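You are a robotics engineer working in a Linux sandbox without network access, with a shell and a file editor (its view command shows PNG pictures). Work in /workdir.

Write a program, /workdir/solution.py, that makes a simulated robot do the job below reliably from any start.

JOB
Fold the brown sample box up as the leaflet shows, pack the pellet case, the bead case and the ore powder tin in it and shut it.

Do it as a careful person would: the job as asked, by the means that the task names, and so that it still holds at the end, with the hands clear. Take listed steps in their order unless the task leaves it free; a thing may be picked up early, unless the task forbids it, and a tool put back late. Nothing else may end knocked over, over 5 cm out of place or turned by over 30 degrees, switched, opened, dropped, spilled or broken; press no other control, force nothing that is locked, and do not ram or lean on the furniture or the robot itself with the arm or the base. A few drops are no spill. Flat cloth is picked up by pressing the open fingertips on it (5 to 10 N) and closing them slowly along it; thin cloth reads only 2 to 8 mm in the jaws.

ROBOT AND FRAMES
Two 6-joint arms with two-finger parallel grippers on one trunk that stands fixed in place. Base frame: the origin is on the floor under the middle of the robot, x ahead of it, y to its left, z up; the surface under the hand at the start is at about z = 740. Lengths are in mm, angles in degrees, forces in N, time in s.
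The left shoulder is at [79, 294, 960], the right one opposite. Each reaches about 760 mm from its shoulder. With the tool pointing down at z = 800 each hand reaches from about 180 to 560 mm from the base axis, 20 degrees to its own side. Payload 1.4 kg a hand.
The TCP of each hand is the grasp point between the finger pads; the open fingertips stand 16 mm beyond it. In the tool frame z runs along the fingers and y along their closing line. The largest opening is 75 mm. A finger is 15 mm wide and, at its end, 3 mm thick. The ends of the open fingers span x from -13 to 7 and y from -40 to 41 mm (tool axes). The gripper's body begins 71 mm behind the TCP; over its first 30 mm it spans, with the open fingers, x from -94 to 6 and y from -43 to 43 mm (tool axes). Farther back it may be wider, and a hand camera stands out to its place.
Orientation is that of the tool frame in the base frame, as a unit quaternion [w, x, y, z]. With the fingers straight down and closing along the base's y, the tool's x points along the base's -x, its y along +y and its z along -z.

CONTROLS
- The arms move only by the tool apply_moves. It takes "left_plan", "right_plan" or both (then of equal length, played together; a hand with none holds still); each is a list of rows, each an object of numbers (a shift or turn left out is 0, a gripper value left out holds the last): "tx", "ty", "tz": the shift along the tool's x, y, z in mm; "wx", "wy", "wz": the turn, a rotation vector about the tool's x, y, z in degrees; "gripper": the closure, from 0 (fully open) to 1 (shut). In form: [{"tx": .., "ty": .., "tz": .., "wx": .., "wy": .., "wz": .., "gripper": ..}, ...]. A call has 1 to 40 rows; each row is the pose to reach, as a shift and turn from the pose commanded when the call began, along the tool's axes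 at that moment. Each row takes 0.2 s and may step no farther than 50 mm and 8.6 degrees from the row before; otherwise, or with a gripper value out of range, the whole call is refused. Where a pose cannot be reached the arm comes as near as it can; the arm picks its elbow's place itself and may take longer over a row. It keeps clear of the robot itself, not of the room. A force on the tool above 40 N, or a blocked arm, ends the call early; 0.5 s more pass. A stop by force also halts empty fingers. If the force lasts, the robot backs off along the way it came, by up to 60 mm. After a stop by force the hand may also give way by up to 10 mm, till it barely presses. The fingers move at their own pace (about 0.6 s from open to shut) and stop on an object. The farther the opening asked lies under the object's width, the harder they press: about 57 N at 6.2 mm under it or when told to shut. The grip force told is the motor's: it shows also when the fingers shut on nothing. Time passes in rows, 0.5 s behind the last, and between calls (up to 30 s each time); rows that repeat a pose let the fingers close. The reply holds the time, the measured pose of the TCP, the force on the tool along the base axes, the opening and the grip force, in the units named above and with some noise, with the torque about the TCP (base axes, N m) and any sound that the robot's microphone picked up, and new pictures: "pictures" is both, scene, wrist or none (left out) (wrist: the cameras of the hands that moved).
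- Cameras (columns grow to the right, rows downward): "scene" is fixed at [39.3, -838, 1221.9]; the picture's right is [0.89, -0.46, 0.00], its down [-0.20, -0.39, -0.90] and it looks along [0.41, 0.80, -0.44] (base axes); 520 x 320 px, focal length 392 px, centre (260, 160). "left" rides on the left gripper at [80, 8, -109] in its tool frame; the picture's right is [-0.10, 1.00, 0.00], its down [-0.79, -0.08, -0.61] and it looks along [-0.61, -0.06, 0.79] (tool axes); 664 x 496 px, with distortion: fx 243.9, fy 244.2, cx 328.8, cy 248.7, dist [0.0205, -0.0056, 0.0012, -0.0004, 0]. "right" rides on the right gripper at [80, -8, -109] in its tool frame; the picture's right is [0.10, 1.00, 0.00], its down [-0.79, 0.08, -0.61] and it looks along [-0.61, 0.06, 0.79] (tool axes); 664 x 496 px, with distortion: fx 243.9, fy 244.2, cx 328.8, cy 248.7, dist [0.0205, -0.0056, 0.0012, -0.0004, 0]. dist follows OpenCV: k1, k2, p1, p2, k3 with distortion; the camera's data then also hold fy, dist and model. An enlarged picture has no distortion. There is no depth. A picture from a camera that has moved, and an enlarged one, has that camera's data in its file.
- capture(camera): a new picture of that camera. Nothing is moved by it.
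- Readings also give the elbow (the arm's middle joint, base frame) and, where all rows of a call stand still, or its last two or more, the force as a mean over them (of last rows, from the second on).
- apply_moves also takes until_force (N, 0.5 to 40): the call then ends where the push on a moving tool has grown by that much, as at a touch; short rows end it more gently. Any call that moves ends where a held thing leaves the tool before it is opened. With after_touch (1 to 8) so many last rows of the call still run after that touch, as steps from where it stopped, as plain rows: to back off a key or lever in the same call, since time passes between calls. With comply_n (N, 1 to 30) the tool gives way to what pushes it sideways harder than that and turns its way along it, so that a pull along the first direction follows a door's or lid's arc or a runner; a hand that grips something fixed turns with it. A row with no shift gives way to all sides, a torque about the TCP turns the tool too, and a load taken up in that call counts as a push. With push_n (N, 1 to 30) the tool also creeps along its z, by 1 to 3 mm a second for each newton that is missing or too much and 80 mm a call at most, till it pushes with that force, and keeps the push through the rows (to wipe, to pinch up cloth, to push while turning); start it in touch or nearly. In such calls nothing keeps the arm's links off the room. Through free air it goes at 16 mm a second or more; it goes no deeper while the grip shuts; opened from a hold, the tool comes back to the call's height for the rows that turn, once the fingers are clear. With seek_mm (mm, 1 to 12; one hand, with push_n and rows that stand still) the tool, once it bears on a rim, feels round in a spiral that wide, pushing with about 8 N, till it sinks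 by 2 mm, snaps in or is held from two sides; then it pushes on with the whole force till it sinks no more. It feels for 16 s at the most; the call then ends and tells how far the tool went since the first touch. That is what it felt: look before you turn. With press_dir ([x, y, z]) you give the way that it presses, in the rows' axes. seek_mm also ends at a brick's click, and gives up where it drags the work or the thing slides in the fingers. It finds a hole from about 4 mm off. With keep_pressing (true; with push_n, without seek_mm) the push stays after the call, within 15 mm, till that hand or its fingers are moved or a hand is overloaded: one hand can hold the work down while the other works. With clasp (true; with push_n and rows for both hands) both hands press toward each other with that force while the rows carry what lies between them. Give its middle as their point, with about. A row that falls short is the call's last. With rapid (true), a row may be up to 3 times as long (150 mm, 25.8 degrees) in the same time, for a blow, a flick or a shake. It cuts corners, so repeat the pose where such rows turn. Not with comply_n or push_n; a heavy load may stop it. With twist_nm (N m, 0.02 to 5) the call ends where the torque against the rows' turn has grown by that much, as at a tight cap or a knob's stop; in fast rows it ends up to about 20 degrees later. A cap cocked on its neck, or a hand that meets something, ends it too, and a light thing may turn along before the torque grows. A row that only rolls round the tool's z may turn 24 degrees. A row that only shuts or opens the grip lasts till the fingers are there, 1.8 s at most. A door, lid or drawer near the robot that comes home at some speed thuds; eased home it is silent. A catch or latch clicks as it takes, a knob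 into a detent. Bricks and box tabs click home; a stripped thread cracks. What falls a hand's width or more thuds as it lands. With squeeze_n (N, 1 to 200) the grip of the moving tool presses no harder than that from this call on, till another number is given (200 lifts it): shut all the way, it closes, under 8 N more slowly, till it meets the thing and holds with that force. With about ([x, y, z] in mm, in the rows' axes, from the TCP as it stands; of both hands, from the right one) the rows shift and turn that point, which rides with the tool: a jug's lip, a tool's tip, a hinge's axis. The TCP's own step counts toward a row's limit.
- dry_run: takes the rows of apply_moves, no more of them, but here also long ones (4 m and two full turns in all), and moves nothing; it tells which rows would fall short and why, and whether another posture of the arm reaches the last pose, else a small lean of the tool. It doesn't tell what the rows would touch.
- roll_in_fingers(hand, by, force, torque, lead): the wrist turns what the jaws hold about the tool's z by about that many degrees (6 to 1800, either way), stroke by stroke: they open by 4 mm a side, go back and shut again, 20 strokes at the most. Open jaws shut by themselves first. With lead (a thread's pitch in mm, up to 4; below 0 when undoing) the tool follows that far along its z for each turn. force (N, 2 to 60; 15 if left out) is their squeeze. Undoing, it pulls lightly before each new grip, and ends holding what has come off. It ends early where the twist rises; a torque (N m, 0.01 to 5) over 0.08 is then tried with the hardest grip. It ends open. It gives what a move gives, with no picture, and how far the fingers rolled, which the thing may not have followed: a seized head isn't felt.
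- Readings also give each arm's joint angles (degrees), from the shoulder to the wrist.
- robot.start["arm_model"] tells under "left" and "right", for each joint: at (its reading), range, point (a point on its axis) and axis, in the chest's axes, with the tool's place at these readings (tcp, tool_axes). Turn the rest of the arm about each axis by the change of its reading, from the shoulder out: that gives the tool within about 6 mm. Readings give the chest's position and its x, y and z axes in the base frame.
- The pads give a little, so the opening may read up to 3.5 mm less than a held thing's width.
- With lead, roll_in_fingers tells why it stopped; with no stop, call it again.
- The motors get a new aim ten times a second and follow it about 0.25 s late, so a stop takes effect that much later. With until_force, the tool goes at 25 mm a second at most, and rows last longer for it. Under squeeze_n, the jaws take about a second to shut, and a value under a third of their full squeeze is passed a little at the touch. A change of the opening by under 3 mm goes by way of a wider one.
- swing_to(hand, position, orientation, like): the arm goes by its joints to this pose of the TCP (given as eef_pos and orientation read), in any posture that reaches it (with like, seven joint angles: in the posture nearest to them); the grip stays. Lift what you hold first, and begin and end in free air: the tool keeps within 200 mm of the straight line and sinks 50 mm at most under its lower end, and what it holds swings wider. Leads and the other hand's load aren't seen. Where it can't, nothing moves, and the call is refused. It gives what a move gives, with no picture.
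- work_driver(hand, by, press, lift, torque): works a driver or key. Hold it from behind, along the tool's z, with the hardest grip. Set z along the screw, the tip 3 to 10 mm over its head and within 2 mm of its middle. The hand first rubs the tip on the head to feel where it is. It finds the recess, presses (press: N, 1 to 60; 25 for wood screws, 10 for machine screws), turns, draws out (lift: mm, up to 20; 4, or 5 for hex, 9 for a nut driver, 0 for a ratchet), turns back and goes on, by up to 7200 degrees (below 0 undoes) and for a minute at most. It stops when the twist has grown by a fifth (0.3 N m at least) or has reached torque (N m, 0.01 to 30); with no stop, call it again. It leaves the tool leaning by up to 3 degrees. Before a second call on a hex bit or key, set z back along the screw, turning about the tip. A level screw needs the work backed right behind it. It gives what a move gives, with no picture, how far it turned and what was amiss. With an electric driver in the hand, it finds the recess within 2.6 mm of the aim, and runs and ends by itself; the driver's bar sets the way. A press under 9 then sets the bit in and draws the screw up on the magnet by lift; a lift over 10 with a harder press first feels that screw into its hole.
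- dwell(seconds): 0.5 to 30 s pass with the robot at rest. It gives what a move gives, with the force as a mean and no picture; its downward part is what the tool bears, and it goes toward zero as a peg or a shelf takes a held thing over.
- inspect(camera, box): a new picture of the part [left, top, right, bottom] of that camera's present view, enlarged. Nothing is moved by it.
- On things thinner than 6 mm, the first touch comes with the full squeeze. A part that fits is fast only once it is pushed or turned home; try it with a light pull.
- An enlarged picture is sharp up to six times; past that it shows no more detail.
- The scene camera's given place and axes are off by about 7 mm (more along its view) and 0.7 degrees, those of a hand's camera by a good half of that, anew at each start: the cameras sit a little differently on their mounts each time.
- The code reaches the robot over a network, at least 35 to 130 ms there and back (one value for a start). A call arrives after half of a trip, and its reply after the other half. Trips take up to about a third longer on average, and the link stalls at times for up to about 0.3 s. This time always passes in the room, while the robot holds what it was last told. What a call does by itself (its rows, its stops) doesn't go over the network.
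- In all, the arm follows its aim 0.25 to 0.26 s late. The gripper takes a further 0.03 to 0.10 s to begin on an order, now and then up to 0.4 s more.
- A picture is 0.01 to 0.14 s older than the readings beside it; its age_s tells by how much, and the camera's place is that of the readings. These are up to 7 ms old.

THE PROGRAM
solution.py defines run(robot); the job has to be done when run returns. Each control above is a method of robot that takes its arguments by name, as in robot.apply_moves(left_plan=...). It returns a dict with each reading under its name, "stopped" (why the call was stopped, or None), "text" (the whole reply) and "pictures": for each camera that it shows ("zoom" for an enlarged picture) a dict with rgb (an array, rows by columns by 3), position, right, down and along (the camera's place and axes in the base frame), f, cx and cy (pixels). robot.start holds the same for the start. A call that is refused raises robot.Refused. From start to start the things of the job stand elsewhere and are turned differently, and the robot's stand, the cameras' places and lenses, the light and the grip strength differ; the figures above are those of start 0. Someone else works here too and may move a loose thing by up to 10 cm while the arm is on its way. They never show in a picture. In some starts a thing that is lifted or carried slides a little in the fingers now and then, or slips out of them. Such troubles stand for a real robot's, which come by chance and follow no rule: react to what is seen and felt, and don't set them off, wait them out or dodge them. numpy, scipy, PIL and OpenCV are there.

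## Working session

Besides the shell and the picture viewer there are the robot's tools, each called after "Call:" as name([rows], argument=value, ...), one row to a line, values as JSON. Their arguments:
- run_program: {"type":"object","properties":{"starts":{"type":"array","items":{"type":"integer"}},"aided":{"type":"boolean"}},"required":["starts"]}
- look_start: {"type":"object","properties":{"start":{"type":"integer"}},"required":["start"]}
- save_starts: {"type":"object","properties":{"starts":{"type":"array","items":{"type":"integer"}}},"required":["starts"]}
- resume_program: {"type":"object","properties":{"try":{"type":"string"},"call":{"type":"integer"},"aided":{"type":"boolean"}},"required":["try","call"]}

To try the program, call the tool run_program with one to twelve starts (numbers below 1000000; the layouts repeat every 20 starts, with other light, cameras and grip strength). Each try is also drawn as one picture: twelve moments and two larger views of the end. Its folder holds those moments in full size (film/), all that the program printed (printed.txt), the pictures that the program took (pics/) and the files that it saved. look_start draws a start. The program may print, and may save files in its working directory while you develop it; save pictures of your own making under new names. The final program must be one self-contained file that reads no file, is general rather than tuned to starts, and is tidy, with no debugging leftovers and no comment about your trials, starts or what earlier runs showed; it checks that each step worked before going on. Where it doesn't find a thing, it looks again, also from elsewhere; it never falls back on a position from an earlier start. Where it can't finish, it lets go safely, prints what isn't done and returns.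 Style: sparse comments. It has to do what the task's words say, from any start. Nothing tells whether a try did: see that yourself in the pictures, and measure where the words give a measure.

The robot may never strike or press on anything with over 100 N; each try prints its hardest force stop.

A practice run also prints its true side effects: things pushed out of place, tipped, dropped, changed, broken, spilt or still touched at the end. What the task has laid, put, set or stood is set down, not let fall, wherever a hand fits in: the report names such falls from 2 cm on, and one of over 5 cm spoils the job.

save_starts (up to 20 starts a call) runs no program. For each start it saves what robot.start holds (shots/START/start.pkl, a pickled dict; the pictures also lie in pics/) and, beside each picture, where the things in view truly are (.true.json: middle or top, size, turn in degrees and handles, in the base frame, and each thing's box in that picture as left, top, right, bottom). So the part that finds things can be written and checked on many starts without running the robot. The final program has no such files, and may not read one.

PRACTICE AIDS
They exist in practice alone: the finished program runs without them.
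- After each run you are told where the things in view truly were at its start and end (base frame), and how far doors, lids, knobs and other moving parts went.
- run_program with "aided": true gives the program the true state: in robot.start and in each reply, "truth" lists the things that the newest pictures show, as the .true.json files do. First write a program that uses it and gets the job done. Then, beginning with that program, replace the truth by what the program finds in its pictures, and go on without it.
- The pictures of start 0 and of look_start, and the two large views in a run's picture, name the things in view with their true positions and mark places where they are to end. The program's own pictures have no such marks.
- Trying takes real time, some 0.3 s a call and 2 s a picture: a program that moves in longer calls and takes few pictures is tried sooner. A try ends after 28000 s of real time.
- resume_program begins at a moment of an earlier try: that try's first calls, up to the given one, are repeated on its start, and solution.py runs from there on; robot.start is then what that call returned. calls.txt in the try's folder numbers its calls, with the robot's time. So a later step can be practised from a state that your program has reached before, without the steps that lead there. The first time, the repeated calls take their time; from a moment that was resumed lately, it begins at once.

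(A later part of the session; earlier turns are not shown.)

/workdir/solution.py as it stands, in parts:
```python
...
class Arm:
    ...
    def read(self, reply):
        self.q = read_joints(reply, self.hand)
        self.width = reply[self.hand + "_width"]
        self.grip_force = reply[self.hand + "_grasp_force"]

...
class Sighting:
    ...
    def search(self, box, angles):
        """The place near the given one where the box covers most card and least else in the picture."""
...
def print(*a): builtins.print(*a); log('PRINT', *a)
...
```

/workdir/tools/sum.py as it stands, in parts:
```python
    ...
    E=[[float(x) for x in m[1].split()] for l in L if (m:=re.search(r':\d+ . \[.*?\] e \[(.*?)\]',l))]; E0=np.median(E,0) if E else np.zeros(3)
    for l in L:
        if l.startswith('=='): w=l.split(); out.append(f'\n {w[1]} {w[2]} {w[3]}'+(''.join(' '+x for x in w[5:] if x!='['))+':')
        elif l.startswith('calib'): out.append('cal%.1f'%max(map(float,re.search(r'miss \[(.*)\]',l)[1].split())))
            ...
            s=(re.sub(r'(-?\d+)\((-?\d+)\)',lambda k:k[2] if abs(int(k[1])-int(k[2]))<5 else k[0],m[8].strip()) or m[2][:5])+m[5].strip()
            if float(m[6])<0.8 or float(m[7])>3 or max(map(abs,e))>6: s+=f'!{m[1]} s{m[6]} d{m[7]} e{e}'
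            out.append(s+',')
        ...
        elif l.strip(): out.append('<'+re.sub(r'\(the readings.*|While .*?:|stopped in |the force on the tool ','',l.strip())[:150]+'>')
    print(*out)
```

```bash
cd /workdir; python3 tools/sum.py | grep -v "look_round\|look_closely" | cut -c1-520 | awk '/^064/{n=0} /PRINT/{n++} n<3{print}'
```

```text
064_start10 
 clear_room #20 t30 552.5 -130. 740. ]: slide, 
 raise_sides #55 t99: FS=0, FS=17, FS=73, NS=1, NS=18, NS=73, 
 fold_ears #101 t194: NBE=-1, NBE=88, NS=73, FBE=-1, FBE=89, FS=74, NFE=-0, NFE=76, NS=73, FFE=-1, FFE=78, FS=74, 
 fold_front #164 t304: FS=74, fold_, front=46 top=21 FFE=79(86), <#200 roll_over:1263 >>  ['heard: click, click']> front=90 NS=89, 
 raise_lid_rim #207 t389: flap=0, flap=17, flap=9, flap=24, flap=72, flap=96, FW=0, FW=18, FW=30, FW=71, FW=79(94), FW=80(100), FW=102, slide, NW=1, NW=7, NW=18, NW=72, NW=93, 
 raise_back #350 t695: raise, back=21 flap=98(86), 
 pack #366 t739: bead, bead[1, -34], flap=98(86), ore, ore[36, 37], flap=98(86), pell, pell[-31, 33], flap=98(86), pell[-33, 32], bead[1, -36], ore[38, 33], 
 shut_lid #408 t821: back=18 lid=5 flap=98(86), lid=101(50)!#429 s0.74 d1.2 e[1, 0, 1], <PRINT  the lid is not shut.> 
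 shut_lid #430 t870: back=49 lid=50, top=80(95) inner=100(86) back=90(44) lid=109tilt25!#451 s0.39 d2.1 e[-5, 0, 2], <PRINT  the lid is not shut.> 
064_start16 
 clear_room #26 t47 512.5 -225. 740. ]: bead, bead, ore, ore, slide, slide, 
 raise_sides #93 t166: FS=0, FS=17, FS=74, slide, NS=1, NS=17, NS=73, 
 fold_ears #148 t279: slide, NBE=-0, NBE=88, NS=73, FBE=-1, FBE=89, FS=74, NFE=-0, NFE=76, NS=73, <#207 hold_side:1166 >>  ['the right forearm leant on something, up to 5 N']> FFE=-1, FFE=78, FS=74, 
 fold_front #219 t403: FS=74, slide, fold_, front=46 top=23, front=51 top=80(53) inner=100(50) FS=89(76) FFE=89(80) NS=104(76) NFE=89(80)!#271 s0.72 d1.7 e[-11, -1, 2], front=51 top=63(53) inner=60(50) FS=49(76) FFE=54(80) FBE=107(88) NS=103(76) NFE=47(80) NBE=59(88)!#271 s0.90 d1.6 e[-10, -2, 2], <PRINT  the inner wall has not locked over the ears.> 
 fold_front #273 t513: top=63(53) inner=60(50) FS=50(76) FFE=54(80) FBE=107(88) NS=103(76) NFE=47(80) NBE=59(88)!#276 s0.90 d1.3 e[-9, -1, 2], front=50 top=57(52) inner=60(49) FFE=54(88) FBE=107(88) NS=103(74) NFE=47(78) NBE=59(88)!#283 s0.78 d1.5 e[-12, -2, 2], front=50 top=88(52) inner=49 FS=73(91) FFE=106(88) FBE=99(88) NS=106(74) NFE=45(78) NBE=53(88)!#283 s0.81 d1.7 e[-12, -3, 2], <#285 roll_over:1258 >>  ["left hand out of reach, approached as far as the arm can: row 3 (row 3: the arm would meet the robot's b
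 fold_front #287 t539: top=88(54) FS=58(75) FFE=106(78) FBE=98(88) NS=106(73) NFE=45(80) NBE=53(88)!#290 s0.81 d1.3 e[-10, -3, 2], top=88(54) FBE=98(88) NS=106(73) NBE=54(87)!#299 s0.61 d1.8 e[-9, 0, 2], front=50 top=88(54) inner=47 FS=75 FFE=106 FBE=88 NS=73 NFE=45 NBE=87, front=49 top=54 FFE=106(86) NFE=45(76), front=52 top=80(22) inner=99(36) FS=89(74) FFE=89(78) NS=58 NFE=89(79), <PRINT  the inner wall has not locked over the ears.> 
064_start19 
 clear_room #20 t33 627.5 -275. 740. ]: pell, pell!#30 e[-8, 2], bead, bead!#40 e[-7, 2], slide, 
 raise_sides #76 t141: slide, FS=0, FS=17, FS=74, NS=1, NS=8, NS=22, NS=70, 
 fold_ears #138 t270: NBE=0, NBE=88, NS=70, FBE=-1, FBE=89, FS=74, NFE=0, NFE=77, NS=71, FFE=-1, FFE=78, FS=74, 
 fold_front #201 t383: FS=74, fold_, front=46 top=19 FFE=79(86), <#238 roll_over:1264 >>  ['heard: click, click']> front=99(90) NS=89, 
 raise_lid_rim #244 t468: front=99(90) flap=0, front=99(90) flap=17, front=99(90) flap=73, front=99(90) flap=96, FW=0, FW=7(19), FW=31, FW=71, FW=80(94), FW=100, front=99(90) NW=1, front=99(90) NW=9, front=99(90) NW=22, front=99(90) NW=71, front=99(90) NW=94, 
 raise_back #355 t710: front=99(90), front=99(90) back=22 flap=99(85), 
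 pack #371 t754: bead, bead[-8, -29], front=99(90) flap=99(85), ore!#389 e[-7, 4], ore, ore, ore[39, 29], front=99(90) flap=99(85), pell, pell[-41, 30], front=98(90) flap=99(85), pell[-37, 30], bead[-2, -36], ore[39, 29], 
 shut_lid #426 t855: front=98(90) back=18 lid=5 flap=98(85), <PRINT  the left hand cannot reach [444. -22. 793.].> 
 shut_lid #436 t882: front=98(90) inner=99(106) back=112 lid=112tilt10!#439 s0.21 d7.0 e[-34, -18, 38], front=98(90) inner=99(106) back=112 lid=112 flap=94 FW=106(99) NW=94tilt10!#439 s0.21 d7.0 e[-34, -18, 38], front=98(90) inner=99(106) back=111(29) lid=111tilt11!#442 s0.25 d1.7 e[-45, -12, 38], front=98(90) inner=99(106) back=111(29) lid=111 flap=98 FW=111(99) NW=93tilt11!#442 s0.25 d1.7 e[-45, -12, 38], front=98(90) top=80(72) inner=99(107) back=112(54) lid=86tilt21!#445 s0.49 d4.9 e[51, -16, 0], front=98(90) t
 shut_lid #449 t919: front=98(51) top=80(47) inner=99(61) back=111(74) lid=102(4) NS=90(78)!#452 s0.03 d7.6 e[-14, 48, 48], front=98(51) top=80(47) inner=99(61) back=104(74) lid=96(4) flap=94 FW=30(99) NS=90(78) NW=92!#452 s0.03 d7.6 e[-14, 48, 48], front=98(51) top=80(47) inner=99(61) back=111(74) lid=48(4) NS=90(78)!#455 s0.25 d3.0 e[-56, 5, 29], front=98(51) top=80(47) inner=99(61) back=111(74) lid=49(4) flap=104(94) FW=98 NS=90(78) NW=76(92)!#455 s0.24 d4.1 e[-54, 5, 27], top=80(47) inner=100(61) back=40(74) li
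 shut_lid #462 t954: front=98(50) top=80(47) inner=99(60) back=80 lid=4 FS=92(78) NS=90(77)!#465 s0.68 d1.3 e[26, 9, 0], front=98(50) top=80(47) inner=99(60) back=81 lid=4 flap=88(94) FS=92(78) FW=98 NS=90(77) NW=108(92)!#465 s0.68 d1.2 e[26, 9, 0], front=98(50) top=80(47) inner=99(60) back=79 lid=4 FS=92(78) FFE=88(82) NS=90(77)!#468 s0.57 d1.3 e[26, 9, 0], front=98(50) top=80(47) inner=99(60) back=78 lid=4 flap=86(94) FS=92(78) FW=98 FFE=88(82) NS=91(77) NW=108(92)!#468 s0.63 d1.3 e[26, 10, 0], front=98(50) top=8
 shut_lid #472 t980: front=98(50) top=80(47) inner=99(60) back=78 lid=17(4) FS=92(78) NS=90(77)!#475 s0.70 d1.2 e[27, 8, 0], front=98(50) top=80(47) inner=99(60) back=70 lid=4 flap=94 FS=92(78) FW=98 NS=90(77) NW=104(92)!#475 s0.74 d1.2 e[27, 8, 0], front=98(50) top=80(47) inner=99(60) back=75 lid=16(4) FS=92(78) FFE=88(81) NS=89(77)!#478 s0.70 d1.3 e[26, 5, 0], front=98(50) top=80(47) inner=99(60) back=74 lid=15(4) flap=69(94) FS=92(78) FW=98 NS=89(77) NW=92!#478 s0.75 d1.3 e[26, 5, 0], front=98(50) top=80(47) inn
 shut_lid #482 t1002: front=98(50) top=80(47) inner=99(60) back=80 lid=4 FS=92(78) NS=90(77)!#485 s0.66 d1.2 e[26, 10, 0], front=98(50) top=80(47) inner=99(60) back=80 lid=4 flap=88(94) FS=92(78) FW=105(98) NS=91(77) NW=99(92)!#485 s0.64 d1.2 e[26, 9, 0], front=98(50) top=80(47) inner=99(60) back=95 lid=99(4) FS=92(78) FFE=87(81) NS=90(76)!#488 s0.43 d1.5 e[26, 9, 0], front=98(50) top=80(47) inner=99(60) back=73 lid=4 flap=85(94) FS=92(78) FW=98 FFE=87(81) NS=90(76) NW=107(92)!#488 s0.64 d1.4 e[26, 9, 0], front=98(
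064_start23 
 clear_room #20 t29 662.5 -185. 740. ]: slide, 
 raise_sides #55 t100: slide, FS=0, FS=17, FS=73, slide, NS=1, NS=18, NS=71, 
 fold_ears #118 t228: slide, NS=83(98) NBE=-9(-0)tilt14!#135 s0.42 d1.8 e[1, 4, 2], FS=115 NS=79(98) NBE=-7(-0)tilt14!#135 s0.45 d2.0 e[1, 4, 2], NS=84(102) NBE=-0tilt18!#139 s0.71 d1.9 e[0, 2, 1], FS=83(72) NS=80(102) NBE=-0tilt18!#139 s0.69 d2.1 e[6, 1, 0], NS=84(102) NBE=-9(-0)tilt18!#142 s0.58 d2.0 e[-4, 16, 4], FS=81(72) NS=84(102) NBE=-7(-0)tilt18!#142 s0.73 d2.3 e[1, 20, 1], NS=81(103) NBE=-0tilt19!#145 s0.44 d2.0 e[5, 2, 0], FS=60(72) NS=111(103) NBE=-13(-0)tilt19!#145 s0.29 d2.1 e[-4, 13, 4], <PRINT  the b
 fold_ears #147 t282: NS=84(70)!#155 s0.79 d1.8 e[-3, 1, 0], NS=83(97) NBE=-8(-0)tilt13!#162 s0.45 d1.7 e[1, 4, 1], FS=116 NS=80(97) NBE=-6(-0)tilt13!#162 s0.46 d2.0 e[1, 3, 1], NS=85(99) NBE=-5(-0)tilt15!#166 s0.76 d1.8 e[0, 13, 0], FS=77(71) NS=82(99) NBE=-0tilt15!#166 s0.73 d2.0 e[2, 2, 0], NS=85(99) NBE=-5(-0)tilt15!#169 s0.78 d1.9 e[-1, 14, 1], NS=85(130) NBE=0tilt41!#174 s0.22 d2.6 e[51, -32, -4], FS=2(71) NS=84(130) NBE=0tilt41!#174 s0.21 d3.8 e[51, -30, -3], NS=84(130) NBE=-10tilt41!#178 s0.37 d2.4 e[34, -4
 fold_ears #186 t362: NFE=0(-14) NBE=-5(-21), NFE=0(-14) NBE=-5(-21), NS=83(101) NFE=0(-8) NBE=-30(-21)tilt18!#211 s0.43 d2.1 e[2, 0, 2], FS=107 NS=80(101) NFE=0(-8) NBE=-31(-21)tilt18!#211 s0.39 d2.2 e[3, 2, 2], NS=85(103) NFE=0(-8) NBE=-21tilt19!#215 s0.69 d1.8 e[0, 2, 1], FS=81(69) NS=81(103) NFE=0(-8) NBE=-21tilt19!#215 s0.71 d2.1 e[5, 0, 0], NS=85(103) NFE=0(-8) NBE=-21tilt20!#218 s0.70 d1.9 e[-3, 3, 2], FS=82(69) NS=86(103) NFE=0(-8) NBE=-21tilt20!#218 s0.72 d2.1 e[0, 1, 2], NS=82(105) NFE=0(-8) NBE=-21tilt21
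 fold_ears #223 t437: NBE=-5(-21), NS=84(137) NFE=0(-9) NBE=-6tilt47!#239 s0.14 d5.9 e[69, -30, 12], FS=101(69) NS=109(137) NFE=0(-9) NBE=-24tilt47!#239 s0.17 d3.9 e[69, -24, 11], NS=84(138) NFE=0(-9) NBE=-21tilt48!#243 s0.34 d2.3 e[46, -11, 11], FS=111(69) NS=83(138) NFE=0(-9) NBE=-21tilt48!#243 s0.26 d3.2 e[47, -11, 11], NS=84(138) NFE=0(-9) NBE=111(-21)tilt48!#246 s0.35 d4.3 e[-33, 99, 6], FS=74(69) NS=100(138) NFE=0(-9) NBE=111(-21)tilt48!#246 s0.36 d3.3 e[-32, 97, 6], NS=84(138) NFE=0(-9) NBE=-9(-21)tilt48!#24
 fold_ears #251 t494: back=0(7) NFE=0(-8) NBE=-5(-18)tilt4, NBE=-5(-18)tilt5, NBE=-11(-18)tilt5!#276 s0.42 d1.7 e[-12, 0, 0], FS=67 NS=88 NBE=-13(-18)tilt5!#276 s0.49 d1.8 e[-14, 3, 1], NS=83(89) NBE=-18tilt5!#280 s0.78 d1.8 e[0, -2, -1], NS=83(89) NBE=58(-12)tilt7!#285 s0.05 d9.3 e[-33, -23, -5], FS=7 NS=107(89) NBE=111(-12)tilt7!#285 s0.22 d15.0 e[-20, -22, -5], NS=82(89) NBE=-12tilt7!#289 s0.68 d1.9 e[3, -2, -2], FS=64(69) NS=81(89) NBE=-12tilt7!#289 s0.69 d2.0 e[0, -2, -2], NS=83(89) NBE=-12tilt7!#292 s0.76 d1.
 fold_ears #297 t591: NFE=0(-8)tilt4, NFE=0(-8)tilt4, NS=85(97) NBE=-11tilt12!#322 s0.48 d2.0 e[-6, 0, 1], FS=109 NS=87(97) NBE=-11tilt12!#322 s0.43 d2.1 e[-6, -1, 2], NS=84(97) NBE=-11tilt12!#326 s0.68 d1.9 e[1, 0, -1], FS=69 NS=84(97) NBE=-11tilt12!#326 s0.69 d2.2 e[1, -1, -1], NS=85(97) NBE=-11tilt12!#329 s0.71 d1.9 e[0, -2, -1], FS=78(69) NS=81(97) NBE=-11tilt12!#329 s0.70 d2.4 e[4, -3, -2], NS=82(97) NBE=-11tilt13!#332 s0.53 d1.7 e[5, -8, -3], FS=69 NS=78(97) NBE=-16(-11)tilt13!#332 s0.54 d1.8 e[6, -10, -2], <
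064_start26 
 clear_room #26 t50 497.5 -125. 740. ]: slide, 
 raise_sides #61 t114: FS=0, FS=15, FS=74, slide, NS=1, NS=18, NS=74, 
 fold_ears #117 t227: slide, NBE=-1, NBE=89, NS=74, FBE=-1, FBE=89, FS=74, NFE=-1, NFE=76, NS=74, FFE=-1, FFE=78, FS=75, 
 fold_front #189 t355: FS=75, fold_, front=46 top=25(20) FFE=79(86), <#225 roll_over:1263 >>  ['heard: click, click']> front=90 NS=89, 
 raise_lid_rim #232 t442: slide, flap=0, flap=18, flap=73, flap=96, slide, FW=1, FW=7(18), FW=31, FW=72, FW=79(94), FW=80(100), FW=102, slide, NW=1, NW=7, NW=21, <#364 prise:1125 >> row 9 (right hand): the arm was blocked (forearm on something outside); the commanded pose is now the measure ['the right forearm l> <PRINT  an arm was held up.> 
 raise_lid_rim #366 t733: NW=72, NW=94, 
 raise_back #377 t758: slide, raise, back=25 flap=97(86), 
 pack #402 t820: bead, bead[1, -42], flap=97(86), ore, ore, ore, ore[34, 31], flap=96(86), pell, pell[-35, 35], flap=96(86), pell[-33, 30], bead[2, -40], ore[35, 30], 
 shut_lid #450 t914: back=97 lid=81(-2) flap=96(86)!#453 s0.72 d1.2 e[-1, 0, 0], back=97 lid=81(-2) flap=86 FW=104 NW=94!#453 s0.74 d1.2 e[-1, 0, 0], back=96 lid=83(-2) flap=96(86)!#456 s0.75 d1.2 e[-1, 0, 0], back=96 lid=83(-2) flap=81(86) FW=47 NW=94!#456 s0.76 d1.2 e[-1, 0, 0], back=96 lid=82(-2) flap=96(86)!#459 s0.74 d1.2 e[-1, 0, 0], back=96 lid=82(-2) flap=86 FW=104 NW=94!#459 s0.77 d1.2 e[-1, 0, 0], back=96 lid=79(-2) flap=96(86), lid=94(-2) flap=96(86)!#480 s0.70 d1.2 e[-1, -1, 0], <PRINT  the lid is not s
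064_start34 
 clear_room #20 t32 597.5 -230. 740. ]: bead, bead, ore, ore, slide, 
 raise_sides #76 t139: slide, FS=0, FS=17, FS=74, NS=6(1), NS=19, NS=73, 
 fold_ears #130 t252: NBE=-1, NBE=89, NS=73, FBE=-1, FBE=89, FS=74, NFE=-0, NFE=76, NS=73, FFE=-1, FFE=79, FS=74, 
 fold_front #193 t361: FS=74, fold_, front=46 top=21, <#229 roll_over:1263 >>  ['heard: click, click']> front=90 NS=89, 
 raise_lid_rim #236 t446: flap=0, flap=18, flap=74, flap=96, FW=0, FW=18, FW=30, FW=71, FW=75, FW=78(95), FW=79(94), FW=94, NW=1, NW=18, NW=73, NW=82, NW=96, 
 raise_back #359 t712: raise, back=22 flap=97(86), 
 pack #375 t756: bead, bead[1, -38], flap=97(86), ore, ore[38, 34], flap=97(86), pell, pell[-39, 32], flap=97(86), pell[-38, 35], bead[-1, -38], ore[36, 32], 
 shut_lid #417 t834: back=17 lid=6 flap=97(86), lid=93(50)!#438 s0.73 d1.2 e[0, -1, 0], <PRINT  the lid is not shut.> 
 shut_lid #439 t883: back=46 lid=50, <#456 push_lid_over:1364 >> row 4 (right hand): passed its limit at 40 N > <PRINT  an arm was held up.> 
 shut_lid #458 t922: top=80(94) inner=100(85) back=83 lid=2(49)!#461 s0.63 d10.1 e[10, -60, 0], top=80(94) inner=100(85) back=12 lid=49 flap=16(101) FW=89 NW=106(94)!#461 s0.63 d11.5 e[9, -55, 1], top=80(94) inner=100(85) back=71 lid=9(46)!#464 s0.68 d11.9 e[5, -31, 0], top=80(94) inner=100(85) back=-2 lid=84(46) flap=45(95) FW=92 NW=104(94)!#464 s0.73 d11.8 e[4, -26, 1], top=80(94) inner=100(85) back=42 lid=47, slidetilt13!#474 s0.02 d15.0 e[66, -18, 28], back=112(45) lid=33 flap=109 FW=92 NW=112tilt13!#474 s0.04 
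 shut_lid #483 t980: front=92(52) top=80(49) inner=99(57) back=60 lid=66(54) FS=93(80) FFE=89(80) NS=90(80) NFE=88(80)tilt13!#486 s0.64 d1.5 e[10, 30, 1], front=92(52) top=80(49) inner=100(57) back=59 lid=73(54) flap=0(94) FS=93(80) FW=0(92) FFE=89(80) NS=90(80) NW=93 NFE=88(80)tilt13!#486 s0.48 d1.5 e[10, 30, 1], front=92(52) top=80(49) inner=99(57) back=12 lid=111(54) FS=93(80) FFE=89(80) NS=90(80) NFE=88(80)tilt13!#489 s0.34 d2.2 e[13, 28, 1], front=92(52) top=80(49) inner=99(57) back=71 lid=54 flap=0(94) FS=93(
 shut_lid #496 t1015: front=88(52) top=80(49) inner=100(57) back=48 lid=102(54) FS=93(79) FFE=89(80) NS=90(80) NFE=87(79)tilt13!#499 s0.68 d1.3 e[6, 25, 0], front=88(52) top=80(49) inner=100(57) back=64 lid=97(54) flap=20(94) FS=93(79) FW=92 FFE=89(80) NS=90(80) NW=82(92) NFE=87(79)tilt13!#499 s0.73 d1.3 e[7, 24, 0], front=90(52) top=80(49) inner=100(57) back=52 lid=107(54) FS=93(79) FFE=89(80) NS=90(79) NFE=86(79)tilt13!#502 s0.64 d1.3 e[5, 23, 0], front=92(52) top=80(49) inner=100(57) back=73 lid=89(54) flap=24(9
 shut_lid #509 t1050: front=89(51) top=80(49) inner=100(57) back=48 lid=93(54) FS=93(79) FFE=89(80) NS=90(79) NFE=87(79)tilt12!#512 s0.64 d1.2 e[7, 26, 0], front=88(51) top=80(49) inner=100(57) back=49 lid=59(54) flap=94 FS=93(79) FW=92 FFE=89(80) NS=91(79) NW=46(92) NFE=87(79)tilt12!#512 s0.79 d1.2 e[7, 26, 0], <ion.py", line 1175, in check_grip> <raise Trouble(f"the {hand} hand does not hold the {what}")> <<run_path>.Trouble: the left hand does not hold the front wall> <#516 run:1550 PEEK box 302,-137,-49 t0 fron
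064_start5 
 clear_room #20 t29 667.5 -165. 740. ]: pell, pell, slide, 
 raise_sides #64 t115: FS=0, FS=16, FS=74, NS=1, NS=14(8), NS=64, 
 fold_ears #110 t213: slide, NBE=0, NBE=88, NS=65, FBE=-1, FBE=89, FS=74, NFE=0, NFE=77, NS=65, FFE=-1, FFE=78, FS=74, 
 fold_front #181 t340: FS=74, slide, fold_, front=46 top=19 FFE=79(87), <#223 roll_over:1260 >> row 2 (left hand): the held thing left the tool; the commanded pose is now the measured one []> front=49 top=80(50) inner=100(52) FS=89(74) FFE=89(78) NS=106(70) NFE=89(82)!#232 s0.61 d1.6 e[-15, -3, 3], front=49 top=104(50) inner=112(52) FS=40(74) FFE=55(78) FBE=89 NS=107(70) NFE=108(82) NBE=55(88)!#232 s0.76 d1.6 e[-15, -3, 3], front=49 top=80(50) inner=100(52) FS=89(74) FFE=89(78) NS=107(70) NFE=89(82)!#235 s0.60 d1.6
 fold_front #242 t469: front=89(49) top=80(50) inner=99(52) FS=94(74) FFE=89(78) NS=89(70) NFE=89(82)!#245 s0.31 d2.1 e[-1, 34, 0], front=87(49) top=-2(50) inner=81(52) FS=95(74) FFE=86(78) FBE=76(89) NS=70 NFE=82 NBE=103(88)!#245 s0.58 d1.4 e[-1, 31, 0], front=89(49) top=80(50) inner=100(52) FS=91(74) FFE=89(78) NS=89(70) NFE=89(82)!#248 s0.41 d1.2 e[-2, 30, 0], front=84(49) top=3(50) inner=76(52) FS=94(74) FFE=86(78) FBE=82(89) NS=92(70) NFE=82 NBE=94(88)!#248 s0.48 d1.2 e[-2, 29, 0], front=89(49) top=80(50) inne
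 fold_front #269 t525: front=64(47) top=26(50) inner=63(52) FS=74 NFE=100(79) NBE=62(87)!#272 s0.86 d1.7 e[-1, 11, 0], <PRINT  the right hand does not hold the far side.> 
 fold_front #278 t540: front=60(47) top=27(50) inner=63(52) FS=73 NFE=100(79) NBE=62(87)!#281 s0.91 d1.6 e[-1, 9, 0], <PRINT  the right hand does not hold the far side.> 
064_start8 
 clear_room #20 t32 647.5 -175. 740. ]: pell, pell, slide, 
 raise_sides #65 t118: FS=0, FS=16, FS=73, NS=1, NS=10, NS=25, NS=72, 
 fold_ears #119 t228: slide, NS=83(91) NBE=-1tilt8!#135 s0.47 d1.6 e[2, 2, 1], FS=90 NS=81(91) NBE=-1tilt8!#135 s0.46 d1.6 e[3, 2, 1], NS=84(93) NBE=-6(-1)tilt9!#139 s0.80 d1.8 e[3, 7, 1], NS=83(93) NBE=21(140)tilt9!#144 s0.30 d1.7 e[2, 9, 0], FS=0(72) NS=83(93) NBE=110(140)tilt9!#144 s0.37 d2.1 e[2, -1, 0], NS=83(93) NBE=-0(140)tilt9!#148 s0.83 d1.8 e[3, 8, 1], NS=83(94) NBE=18(151)tilt10!#153 s0.26 d4.2 e[3, 14, 0], FS=1(72) NS=83(94) NBE=19(151)tilt10!#153 s0.28 d8.4 e[4, 12, 0], NS=83(94) NBE=-0(151)tilt10!#157
 fold_ears #168 t326: NBE=90(96)tilt2, NBE=97tilt3!#180 s0.54 d1.9 e[1, -1, 0], FS=82(71) NS=82(88) NBE=92(97)tilt3!#180 s0.57 d1.8 e[1, -1, 0], NBE=97tilt4, NS=72, FBE=-1, FBE=88, FS=73, NFE=-0, NFE=76, NS=73, FFE=-1, FFE=77, FS=73, 
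 fold_front #234 t434: FS=73, fold_, front=46 top=20 FFE=78(86), <#270 roll_over:1263 >>  ['heard: click, click']> front=99(90) NS=89, 
 raise_lid_rim #277 t518: front=99(90) flap=0, front=99(90) flap=17, front=99(90) flap=74, front=99(90) flap=96, front=99(90) FW=0, front=99(90) FW=18, front=99(90) FW=73, front=99(90) FW=79(94), front=99(90) FW=99, front=99(90) NW=1, front=99(90) NW=1, front=99(90), front=99(90) NW=1, front=99(90) NW=10, front=99(90) NW=25, front=99(90) NW=72, front=99(90) NW=94, 
 raise_back #400 t776: front=99(90), front=99(90) back=23 flap=98(86), 
 pack #416 t820: bead, bead, bead, bead, bead, bead, <PRINT  the hand does not get at the bead case.> 
 pack #465 t903: bead, bead, bead, bead, bead, bead, <PRINT  the hand does not get at the bead case.> 
```

```bash
cd /workdir && python3 - <<'E'
s=open('tools/sum.py').read()
s=s.replace("    print(*out)","""    text=' '.join(out).split('\\n'); n=0
    for l in text:
        if l.startswith((' look_round',' look_closely')) and 'PRINT' not in l: continue
        step=l.split()[0]; again=step==prev if 'prev' in dir() else False; prev=step
        m=re.search(r'<PRINT.*',l)
        print((l[:60] if again else l[:330])+(' ... '+m[0][:70] if m and m.end()>(60 if again else 330) else ''))""")
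s=s.replace("            if float(m[6])<0.8","            s=' '.join(w for w in s.split() if '(' not in w or w.split('=')[0]+w[w.index('('):] not in seen) or m[2][:5]; seen|={w.split('=')[0]+w[w.index('('):] for w in s.split() if '(' in w}\n            if float(m[6])<0.8").replace("    for l in L:\n","    seen=set()\n    for l in L:\n")
open('tools/sum.py','w').write(s)
E
grep "push_lid_over\|hold_front" runs/064_start10/all.txt | head -16 | cut -c1-150; grep "push_lid_over" runs/064_start34/all.txt | sed -n 6,14p | cut -c1-150; grep -n "def shut\|def close_lid\|def run" runs/053_start0/solution.py; grep -h "PEEK\|t 7" runs/052*/out.txt | tail -9 | cut -c1-200
```

```text
#413 t830 hold_front:1323 l [26.2 87.1 30.4] e [-3.8  0.8 -8.6] r1 F [0. 0. 2.] w 8.8 g 56 ft [ 5. -4. -0.]
#414 t832 push_lid_over:1350 l [26.2 88.  29.3] e [-3.8  1.7 -9.7] r1 F [ 0.  0. -3.] w 8.8 g 56 ft [ 2. -3.  4.]
#415 t836 push_lid_over:1353 r [  21.3 -336.3  151.1] e [ 1.3  1.2 -2.5] r5 F [-0. -1.  1.] w 0.0 g 40 ft [-1.  1. -1.]
#416 t839 push_lid_over:1354 r [  17.3 -293.    50.6] e [-2.7 -0.4 -3. ] r1 F [ 1.  1. -0.] w 0.0 g 40 ft [ 2. -3. -1.]
#417 t845 push_lid_over:1355 r [ 19.5 -53.  192. ] e [-0.5 -0.   1.4] r1 F [ 1.  2. -2.] w 0.0 g 40 ft [ 4. -2.  1.]
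#418 t848 push_lid_over:1356 l [28.5 82.6 50.9] e [-1.5  1.2 -5. ] r1 F [ 0. -1.  1.] w 27.6 g 0 ft [ 4.  0. -0.]
#419 t850 push_lid_over:1358 r [ 19.2  21.9 138.9] e [-0.8  0.7  0. ] r1 F [ 1.  2. -3.] w 0.0 g 40 ft [-0. -0.  2.]
#420 t852 push_lid_over:1359 l [ 30.  100.6  78.9] e [-0.  -0.7 -3.1] r0 F [0. 1. 1.] w 0.0 g 43 ft [-0. -1. -1.]
#421 t853 push_lid_over:1360 r [ 18.1  36.8 105.7] e [-1.9 -1.9 -1.5] r1 F [ 1.  2. -3.] w 0.0 g 40 ft [-1. -1.  1.]
#422 t854 push_lid_over:1361 l [31.  71.1 84.1] e [1.  0.2 1.9] r0 F [ 0. -2. -1.] w 0.0 g 43 ft [-3.  3.  1.]
#423 t856 push_lid_over:1362 l [28.5 71.5 63.3] e [-1.5 -2.5  0.8] r0 F [ 0. -1.  1.] w 0.0 g 43 ft [ 0. -0.  0.]
#423 t856 push_lid_over:1362 r [18.3 43.  82.4] e [-1.7 -2.4 -1.7] r1 F [ 1.  2. -3.] w 0.0 g 39 ft [ 0. -1.  2.]
#424 t858 push_lid_over:1363 l [ 30.2 118.2  77.6] e [ 0.2 -1.1 -2.4] r0 F [-0.  1.  1.] w 0.0 g 43 ft [ 5. -1. -2.]
#425 t859 push_lid_over:1364 r [16.  42.6 50.5] e [-4.  -5.4 -7.8] r2 F [ 0.  2. -5.] w 0.0 g 40 ft [0. 0. 4.]
#426 t862 push_lid_over:1365 r [ 20.3  29.6 125. ] e [ 0.3  0.6 -2.1] r1 F [-1. -2.  3.] w 0.0 g 40 ft [-2. -0. -2.]
#435 t879 hold_front:1323 l [28.1 87.2 35.1] e [-1.9  0.9 -3.9] r1 F [ 0. -0.  1.] w 8.8 g 56 ft [ 4. -4.  1.]
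#428 t863 push_lid_over:1358 r [ 19.3  21.9 138.3] e [-0.7  0.7 -0.6] r1 F [ 0.  1. -2.] w 0.0 g 43 ft [ 1. -1.  2.]
#429 t865 push_lid_over:1359 l [ 28.8 100.8  79.3] e [-1.2 -0.5 -2.7] r1 F [-0.  1.  2.] w 0.0 g 41 ft [ 3. -1. -1.]
#430 t866 push_lid_over:1360 r [ 18.   37.1 105. ] e [-2.  -1.6 -2.2] r1 F [ 1.  3. -3.] w 0.0 g 44 ft [-1. -1.  2.]
#431 t867 push_lid_over:1361 l [32.2 70.3 84.9] e [ 2.2 -0.6  2.7] r1 F [ 0. -2. -0.] w 0.0 g 40 ft [-5.  4.  1.]
#432 t869 push_lid_over:1362 l [27.4 70.4 61.9] e [-2.6 -3.6 -0.6] r0 F [0. 0. 1.] w 0.0 g 40 ft [-2.  2.  1.]
#432 t869 push_lid_over:1362 r [17.8 42.3 81.7] e [-2.2 -3.1 -2.4] r1 F [ 1.  3. -4.] w 0.0 g 44 ft [-0. -2.  2.]
#433 t870 push_lid_over:1363 l [ 29.7 117.3  77.4] e [-0.3 -2.  -2.6] r0 F [-0.  1.  1.] w 0.0 g 40 ft [ 3. -1. -2.]
#434 t872 push_lid_over:1364 r [16.9 43.  51.3] e [-3.1 -5.  -7. ] r2 F [ 0.  1. -5.] w 0.0 g 44 ft [1. 1. 4.]
#435 t875 push_lid_over:1365 r [ 21.8  29.1 127.2] e [1.8 0.1 0.1] r1 F [-0. -1.  2.] w 0.0 g 44 ft [-2.  1. -1.]
851:    def shut_lid(self):
983:def run(robot):
   #389  t 733.0 box [388.0, -89.0, 742.0] -178.0 0 Rs=88.7 Ls=90.2 Lbe=90 fw=89.6 top=79.8 iw=99.3 bw=90.5 lid=48.9 Rw=85.9 Lw=91.3 flap=84.6
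   #391  t 734.5 box [387.0, -90.0, 741.0] -178.0 0 Rs=88.7 Ls=90.2 Lbe=90 fw=89.6 top=79.8 iw=99.3 bw=90.5 lid=64.4 Rw=87 Lw=91.3 flap=84.7
   #393  t 735.5 box [389.0, -86.0, 741.0] -178.0 0 Rs=88.7 Ls=90.2 Lbe=90 fw=89.6 top=79.8 iw=99.3 bw=90.5 lid=67.7 Rw=87.1 Lw=91.3 flap=91.3
   #395  t 736.6 box [392.0, -78.0, 741.0] -178.0 0 Rs=88.7 Ls=90.2 Lbe=90 fw=89.6 top=79.8 iw=99.3 bw=90.5 lid=69.2 Rw=87.2 Lw=91.3 flap=95.7
   #398  t 739.2 box [388.0, -77.0, 741.0] -177.0 0 Rs=88.7 Ls=90.2 Lbe=89.5 fw=89.6 top=79.8 iw=99.3 bw=87.1 lid=85.5 Rw=87.6 Lw=91.3 flap=8.6
   #400  t 740.3 box [388.0, -78.0, 741.0] -177.0 0 Rs=89.2 Ls=90.2 Lbe=89.5 fw=89.6 top=79.8 iw=99.3 bw=88 lid=91.2 Rw=87.9 Lw=91.3 flap=-21.4
   #402  t 741.1 box [388.0, -78.0, 741.0] -177.0 0 Rs=89.2 Ls=90.2 Lbe=89.5 fw=89.5 top=79.8 iw=99.3 bw=88 lid=91.5 Rw=87.9 Lw=91.3 flap=-23.8
   #404  t 742.4 box [388.0, -78.0, 741.0] -177.0 0 Rs=89.6 Ls=90.2 Lbe=89.5 fw=89.5 top=79.8 iw=99.3 bw=87.7 lid=94.9 Rw=88.1 Lw=90.8 flap=-69.7
   #406 OBS t 746.7 box [388.0, -77.0, 741.0] -177.0 0 Rs=89.7 Ls=90.2 Lbe=89.5 fw=89.5 top=79.8 iw=99.3 bw=87.7 lid=94.9 Rw=88.1 Lw=90.8 flap=-69.4
```

```bash
cd /workdir && sed -n '851,885p;983,1030p' runs/053_start0/solution.py | cut -c1-170 | tail -42; ls runs/053_start0/film
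```

```text
    def shut_lid(self):
        def behind(turned, gap=6.0, push=0.0):
            back = min(turned, 90)
            T = folded("lid", {"back": back, "lid": turned - back})
            R = aim(-20, np.interp(turned, (20, 40, 90, 180), (62, 62, 52, 42)), 70)
            return self.at(apply(T, (20, np.interp(turned, (20, 60, 180), (-298, -285, -280)), -gap)), R, 0, push * T[:3, 2])
        first = self.angles["back"]
        start = pose(p=-45 * self.box[:3, 1]) @ behind(first, 25).T
        self.body.swing(right=Way(pose(p=100 * Z) @ start, 0))
        self.go("right", [Way(start), behind(first, 25)])
        self.go("right", [behind(a, push=0.8) for a in np.arange(first, 91, 10)], speed=90)
        jaws = Jaws(self, "left", "front", along=-30)

        def tucking(turned, flap):
            v, z = apply(folded("flap", {"back": 90, "lid": turned - 90, "flap": flap}), (0, -337, -1))[1:]
            return jaws.at(89.3 - v, z, -50, 0, 0, pull=(85 - flap) / 15)
        self.go("right", behind(108, 4, 1.2))
        self.go("left", [jaws.at(3, 39, 0, 0), jaws.at(-2, 42, -5, -18, 18), jaws.at(-2, 44, -20, -28, 28), jaws.at(-2, 46, -45, -28, pull=-0.7)])
        self.go("right", [behind(a, 4, 1.2) for a in (120, 132, 145)]); show(self, 'right'); peek(self, 'left', half=200)
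        self.go("left", [jaws.at(-12, 50, -45, -28), jaws.at(-10, 82, -50, 0, 0)])
        self.go("right", behind(160, 4, 1.2)); show(self, 'right'); peek(self, 'left', half=200)
        self.go("left", tucking(161, 110)); show(self, 'left'); peek(self, 'left', half=200)
        self.body.move(left=tucking(168, 108), right=behind(170, 4, 1.5), speed=30); show(self, 'left'); show(self, 'right'); peek(self, 'left', half=200)
        self.go("left", jaws.at(-30, 80, -50, 0)); peek(self, 'left', half=200)
        for f in (2, 6):
            self.go("right", behind(180, 2, f)); show(self, 'right', f); peek(self, 'left', half=200)
        self.go("right", [behind(180, 2), behind(172, 2), behind(150, 2)], speed=30)
        self.observe("left")


import pickle, json, time, builtins, os, traceback
np.set_printoptions(precision=1, suppress=True, linewidth=220)
def log(*a):
    with open('out.txt', 'a') as f: builtins.print(*a, file=f)
SHORT = {'right side':'Rs','left side':'Ls','right front ear':'Rfe','left front ear':'Lfe','right back ear':'Rbe','left back ear':'Lbe','front wall':'fw','wall top':'top'
def run(robot):
    j = folder(robot, '052', 378)
    j.shut_lid(); j.body.robot.dwell(seconds=10); j.observe('right')
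00_665s.png
01_665s.png
02_701s.png
03_701s.png
04_701s.png
05_701s.png
06_738s.png
07_738s.png
08_738s.png
09_738s.png
10_756s.png
11_756s.png
```

```bash
cd /workdir && ls runs/053_start0/pics/*.png | tail -4; python3 - <<'E'
import cv2,glob,numpy as np
fs=['runs/053_start0/film/11_756s.png']+sorted(glob.glob('runs/053_start0/pics/*.png'))[-2:]
ims=[cv2.imread(f) for f in fs]; ims=[cv2.resize(i,(int(i.shape[1]*400/i.shape[0]),400)) for i in ims]
cv2.imwrite('pics/v.png',np.hstack(ims))
E
```

```text
runs/053_start0/pics/458_zoom.png
runs/053_start0/pics/460_zoom.png
runs/053_start0/pics/462_left.png
runs/053_start0/pics/464_right.png
```

View /workdir/pics/v.png

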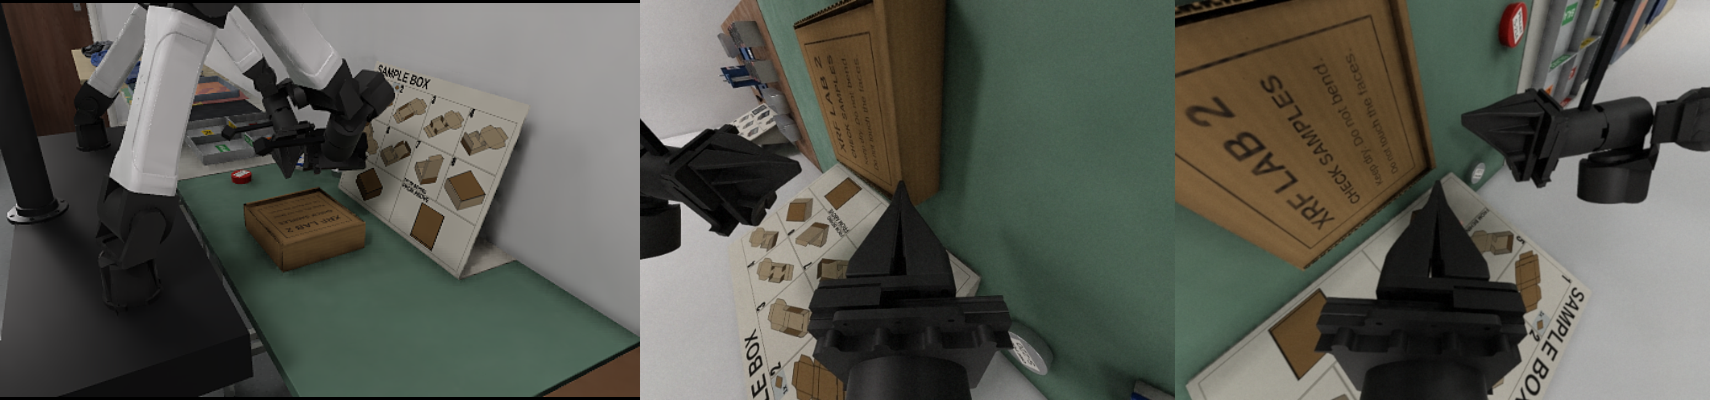

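```bash
cd /workdir
for s in 10 16 5; do echo $s; grep "roll_over" runs/064_start$s/all.txt | head -14 | cut -c1-140 | sed 's/ft \[.*//; s/  */ /g; s/t[0-9]* roll_over//'; done; grep "fold_front:" runs/064_start{10,16,5}/out.txt | grep "top=" | cut -c1-150 | awk -F: '!s[$1]++'
```

```text
10
#189 :1257 l [-77. 171.8 116.5] e [ 0.2 -0.1 1. ] r0 F [-0. 0. 1.] w 74.2 g 0 
#190 :1258 l [-77. 54.4 57.3] e [-1.2 9.8 -4.5] r2 F [-1. -2. -3.] w 74.2 g 0 
#191 :1260 l [-60.1 48.1 53.8] e [-3.4 6.2 -3.3] r2 F [ 4. -2. -5.] w 64.0 g 0 
#192 :1260 l [-57.8 44.9 48.5] e [-1. 5.9 -2. ] r1 F [ 2. -1. -5.] w 59.8 g 0 
#193 :1260 l [-58. 46.3 43.3] e [-0.1 6.2 0.5] r2 F [ 2. 1. -6.] w 59.8 g 0 
#194 :1260 l [-63.4 53.8 38.9] e [3.2 5. 2.9] r2 F [-1. 2. -6.] w 74.2 g 0 
#195 :1260 l [-56.3 80. 34.5] e [-0.1 7.4 0.9] r2 F [-0. 2. -6.] w 74.2 g 0 
#196 :1260 l [-40.9 89.8 29.7] e [-5.7 9.5 -1.6] r3 F [ 1. 2. -5.] w 60.2 g 0 
#197 :1260 l [-36.3 82.7 27.7] e [-3.1 9.7 1.5] r2 F [ 0. 2. -3.] w 36.4 g 1 
#198 :1260 l [-38.5 82.7 27.2] e [-6.5 4.7 8.7] r2 F [ 4. -1. -9.] w 25.2 g 16 
#199 :1262 l [-39.4 78.7 27.9] e [-8.2 -2.7 7.9] r4 F [ 3. -0. -6.] w 9.1 g 56 
 #200 roll_over:1263 >> ['heard: click, click']
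#200 :1263 l [-41.6 77.9 23.1] e [-10.4 -3.6 3. ] r2 F [ 2. 1. -18.] w 11.2 g 10 
#201 :1264 l [-33.9 81.9 24.4] e [-2.7 0.5 4.3] r1 F [ 1. -0. -1.] w 39.9 g 0 
16
#253 :1257 l [-76.7 170.3 118.2] e [0.5 0.2 2. ] r0 F [ 0. -1. -1.] w 73.9 g 0 
#254 :1258 l [-76.8 54.6 56.1] e [-1. 10. -5.7] r2 F [-1. -1. -0.] w 73.9 g 0 
#255 :1260 l [-58.5 46.5 53.5] e [-1.7 4.7 -3.5] r2 F [ 4. -2. -6.] w 64.1 g 0 
#256 :1260 l [-56. 44.3 47.9] e [ 0.8 5.3 -2.6] r2 F [ 2. -1. -5.] w 59.9 g 0 
#257 :1260 l [-55.9 45.2 43.8] e [2. 5.1 1. ] r2 F [ 1. 1. -5.] w 59.9 g 0 
#258 :1260 l [-61. 52.8 38.9] e [5.7 4. 2.9] r2 F [-2. 2. -7.] w 73.9 g 0 
#259 :1260 l [-53.9 78.9 34.6] e [2.2 6.3 1. ] r2 F [-1. 2. -5.] w 73.9 g 1 
#260 :1260 l [-37.5 88.5 30.2] e [-2.3 8.3 -1.1] r2 F [ 1. 2. -5.] w 59.9 g 0 
#261 :1260 l [-31.5 81.4 28.6] e [1.7 8.4 2.4] r1 F [-0. 2. -3.] w 36.1 g 1 
#262 :1260 l [-32.2 78.9 26.6] e [-0.2 0.9 8. ] r2 F [ 2. -1. -8.] w 23.2 g 13 
#263 :1262 l [-32.3 77. 27.8] e [-1.1 -4.4 7.7] r4 F [ 1. 0. -4.] w 14.8 g 42 
#264 :1263 l [-33.4 76.9 26.5] e [-2.1 -4.6 6.4] r3 F [ 1. 0. -20.] w 15.7 g 11 
#265 :1264 l [-30. 76.2 28.2] e [ 1.2 -5.2 8.1] r2 F [ 0. 0. -2.] w 40.3 g 0 
#284 :1257 l [-76.5 107. 80.7] e [ 0.7 -0. 0.5] r0 F [-1. 2. 2.] w 73.4 g 0 
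5
#214 :1257 l [-76.7 172.8 116.6] e [ 0.5 -0.3 1.6] r0 F [-1. 1. 3.] w 73.9 g 0 
#215 :1258 l [-76.8 52.7 58.9] e [-1. 8.1 -2.9] r1 F [-1. -1. -2.] w 73.9 g 0 
#216 :1260 l [-61.1 47.4 54.5] e [-4.3 5.5 -2.5] r1 F [ 4. -1. -4.] w 64.1 g 0 
#217 :1260 l [-57. 44.8 50. ] e [-0.1 5.8 -0.5] r1 F [ 2. -1. -5.] w 60.0 g 0 
#218 :1260 l [-56.6 45.4 42.4] e [ 1.4 5.3 -0.4] r1 F [ 1. 1. -4.] w 60.0 g 0 
#219 :1260 l [-61.9 51.6 41.3] e [4.7 2.8 5.3] r2 F [-1. 2. -7.] w 73.9 g 0 
#220 :1260 l [-55.6 78.2 34.4] e [0.6 5.6 0.9] r1 F [-1. 2. -5.] w 73.9 g 1 
#221 :1260 l [-40.6 89.2 31. ] e [-5.4 9. -0.3] r3 F [ 1. 2. -5.] w 60.0 g 1 
#222 :1260 l [-34.8 81.8 28.5] e [-1.6 8.8 2.4] r2 F [ 0. 2. -4.] w 36.5 g 1 
 #223 roll_over:1260 >> stopped in row 2 (left hand): the held thing left the tool; the commanded pose is now the measured one []
#223 :1260 l [-37. 77. 31.] e [0. 0. 0.] r0 F [0. 0. 0.] w 36.8 g 1 
#224 :1262 l [-37. 74.8 31.5] e [-5.8 -6.6 11.4] r3 F [ 3. -0. -11.] w 13.3 g 50 
#225 :1263 l [-38.7 76.1 13. ] e [-7.5 -5.3 -7. ] r2 F [ 1. 1. -17.] w 17.4 g 9 
#226 :1264 l [-37.3 80.8 11.6] e [-6. -0.6 -8.5] r1 F [0. 1. 0.] w 39.7 g 0 
runs/064_start10/out.txt:#188 t347 fold_front:1282 l [367.1 -98.5  -0.6] e [-7.9 -2.5  0.4]  s0.99 d1.2 front=48(46) top=18(21) FFE=79(86)
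runs/064_start16/out.txt:#252 t465 fold_front:1282 l [352.  -98.6  -0.6] e [-0.   2.4  0.4]  s0.99 d1.2 front=48(46) top=20(23)
runs/064_start5/out.txt:#213 t402 fold_front:1282 l [ 399.8 -100.4    0.2] e [7.8 7.6 1.2]  s0.98 d1.3 front=48(46) top=15(19) FFE=79(87)
```

```bash
cd /workdir && for d in runs/06[34]*; do echo -n "$d maxg "; grep -o " g [0-9]*" $d/all.txt | sort -k2 -n | tail -1 | tr '\n' ' '; grep -h "roll_over" $d/all.txt | grep " l \[" | sed -n 10,12p | sed 's/.* l \[/[/; s/e \[[^]]*\] r[0-9]* F \[[^]]*\]//; s/ft \[.*//; s/  */ /g' | tr '\n' '|'; echo; done; grep "carry\|travel\|draw_near\|bead" runs/064_start8/all.txt | tail -8 | cut -c1-150 | sed 's/ft \[.*//; s/  */ /g'; grep -B3 "cannot reach" runs/064_start19/all.txt | head -4 | cut -c1-150;  grep -h "place\|slide:" runs/064_start{19,10,34}/out.txt | tail -1; grep "raise_back.* l \[" runs/064_start*/out.txt | cut -c1-110
```

```text
runs/063_start13 maxg  g 56 [-36.2 77.8 28. ] w 20.0 g 38 |[-36.7 79.5 27.4] w 8.8 g 56 |[-38.3 79.7 17. ] w 10.9 g 11 |
runs/063_start14 maxg  g 0 
runs/063_start20 maxg  g 58 [-37.9 81.1 25.4] w 25.0 g 11 |[-38.5 78.7 26.9] w 8.8 g 57 |[-39.9 78.4 19.6] w 10.9 g 10 |
runs/063_start3 maxg 
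runs/064_start10 maxg  g 57 [-38.5 82.7 27.2] w 25.2 g 16 |[-39.4 78.7 27.9] w 9.1 g 56 |[-41.6 77.9 23.1] w 11.2 g 10 |
runs/064_start16 maxg  g 56 [-32.2 78.9 26.6] w 23.2 g 13 |[-32.3 77. 27.8] w 14.8 g 42 |[-33.4 76.9 26.5] w 15.7 g 11 |
runs/064_start19 maxg  g 58 [-42.1 80.1 24.1] w 25.0 g 21 |[-41.1 77.6 25. ] w 9.9 g 53 |[-43.2 75.4 24.7] w 12.2 g 12 |
runs/064_start23 maxg  g 59 
runs/064_start26 maxg  g 57 [-34.2 80.3 26.1] w 23.8 g 7 |[-35.1 79.2 27.7] w 8.8 g 56 |[-37.8 78.6 20. ] w 10.7 g 8 |
runs/064_start34 maxg  g 61 [-37. 79.4 23.2] w 24.5 g 16 |[-37.7 79. 24.9] w 8.9 g 59 |[-41.4 80.5 18.9] w 10.4 g 8 |
runs/064_start5 maxg  g 58 [-37. 77. 31.] w 36.8 g 1 |[-37. 74.8 31.5] w 13.3 g 50 |[-38.7 76.1 13. ] w 17.4 g 9 |
runs/064_start8 maxg  g 51 [-35.5 82.1 28.8] w 24.5 g 16 |[-37.6 78. 30.6] w 10.5 g 48 |[-39. 77.3 26.5] w 11.6 g 11 |
#650 t1214 travel:975 l [ 4.3 220.9 167.6] e [-0.1 2.8 -2.4] r1 F [-0. -0. 0.] w 0.0 g 39 
#652 t1215 bead case [573. 228.4 -34.5] e [-10. 0.4] uv [203. 315.7]
#653 t1220 travel:975 l [199.9 312.8 92.6] e [ 2.3 -3.2 2.6] r1 F [ 0. 0. -1.] w 75.1 g 0 
#654 t1221 travel:977 l [201.3 312.5 90.4] e [-1.7 -3.2 0.4] r0 F [-0. 1. 0.] w 75.1 g 0 
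#657 t1223 travel:974 l [197.8 314.3 83.8] e [ 0.3 -1.7 -6.2] r1 F [ 1. 0. -1.] w 75.1 g 0 
#658 t1227 travel:975 l [ 5.8 219.6 168.7] e [ 1.5 1.6 -1.3] r1 F [-0. -0. -0.] w 0.0 g 39 
#660 t1228 bead case [573.8 228.4 -34.5] e [-9.2 0.4] uv [203.8 315.7]
<run_path>.Trouble: the hand does not get at the bead case
#433 t872 push_lid_over:1353 r [  21.2 -335.9  153.6] e [ 1.2  1.  -1.8] r6 F [-0. -1.  1.] w 0.0 g 44 ft [-3.  6.  1.]
#434 t876 push_lid_over:1354 r [  18.1 -291.8   53.5] e [-1.9  0.1 -1.9] r0 F [1. 0. 0.] w 0.0 g 43 ft [ 3. -4. -2.]
#435 t880 push_lid_over:1355 r [ 18.6 -52.9 192. ] e [-1.4  0.1  1.4] r1 F [ 1.  2. -2.] w 0.0 g 44 ft [ 3. -3.  1.]
PRINT While shutting the lid: the left hand cannot reach [444. -22. 793.].
   #481 slide:1336 >>  ['left hand out of reach, approached as far as the arm can: row 5 (row 5: joint 4 at its end (1 is at the shoulder); short by 2.0 mm and 3.0 degrees)']
runs/064_start10/out.txt:#366 t739 raise_back:1316 l [ 402.2 -100.8   -0.8] e [-7.8 -1.8  0.2]  s0.81 d1.2 bac
runs/064_start19/out.txt:#371 t754 raise_back:1316 l [ 411.6 -104.1   -1.8] e [9.6 0.9 0.2]  s0.90 d1.2 front=
runs/064_start26/out.txt:#402 t820 raise_back:1316 l [383.6 -97.9   2.1] e [-10.4   1.1   0.1]  s0.86 d1.2 bac
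runs/064_start34/out.txt:#375 t756 raise_back:1316 l [ 382.2 -102.2   -1.7] e [-8.8 -3.2 -0.7]  s0.88 d1.1 bac
runs/064_start8/out.txt:#416 t820 raise_back:1316 l [387.6 -98.    3.1] e [-8.4  3.  -0.9]  s0.86 d1.2 front=9
```

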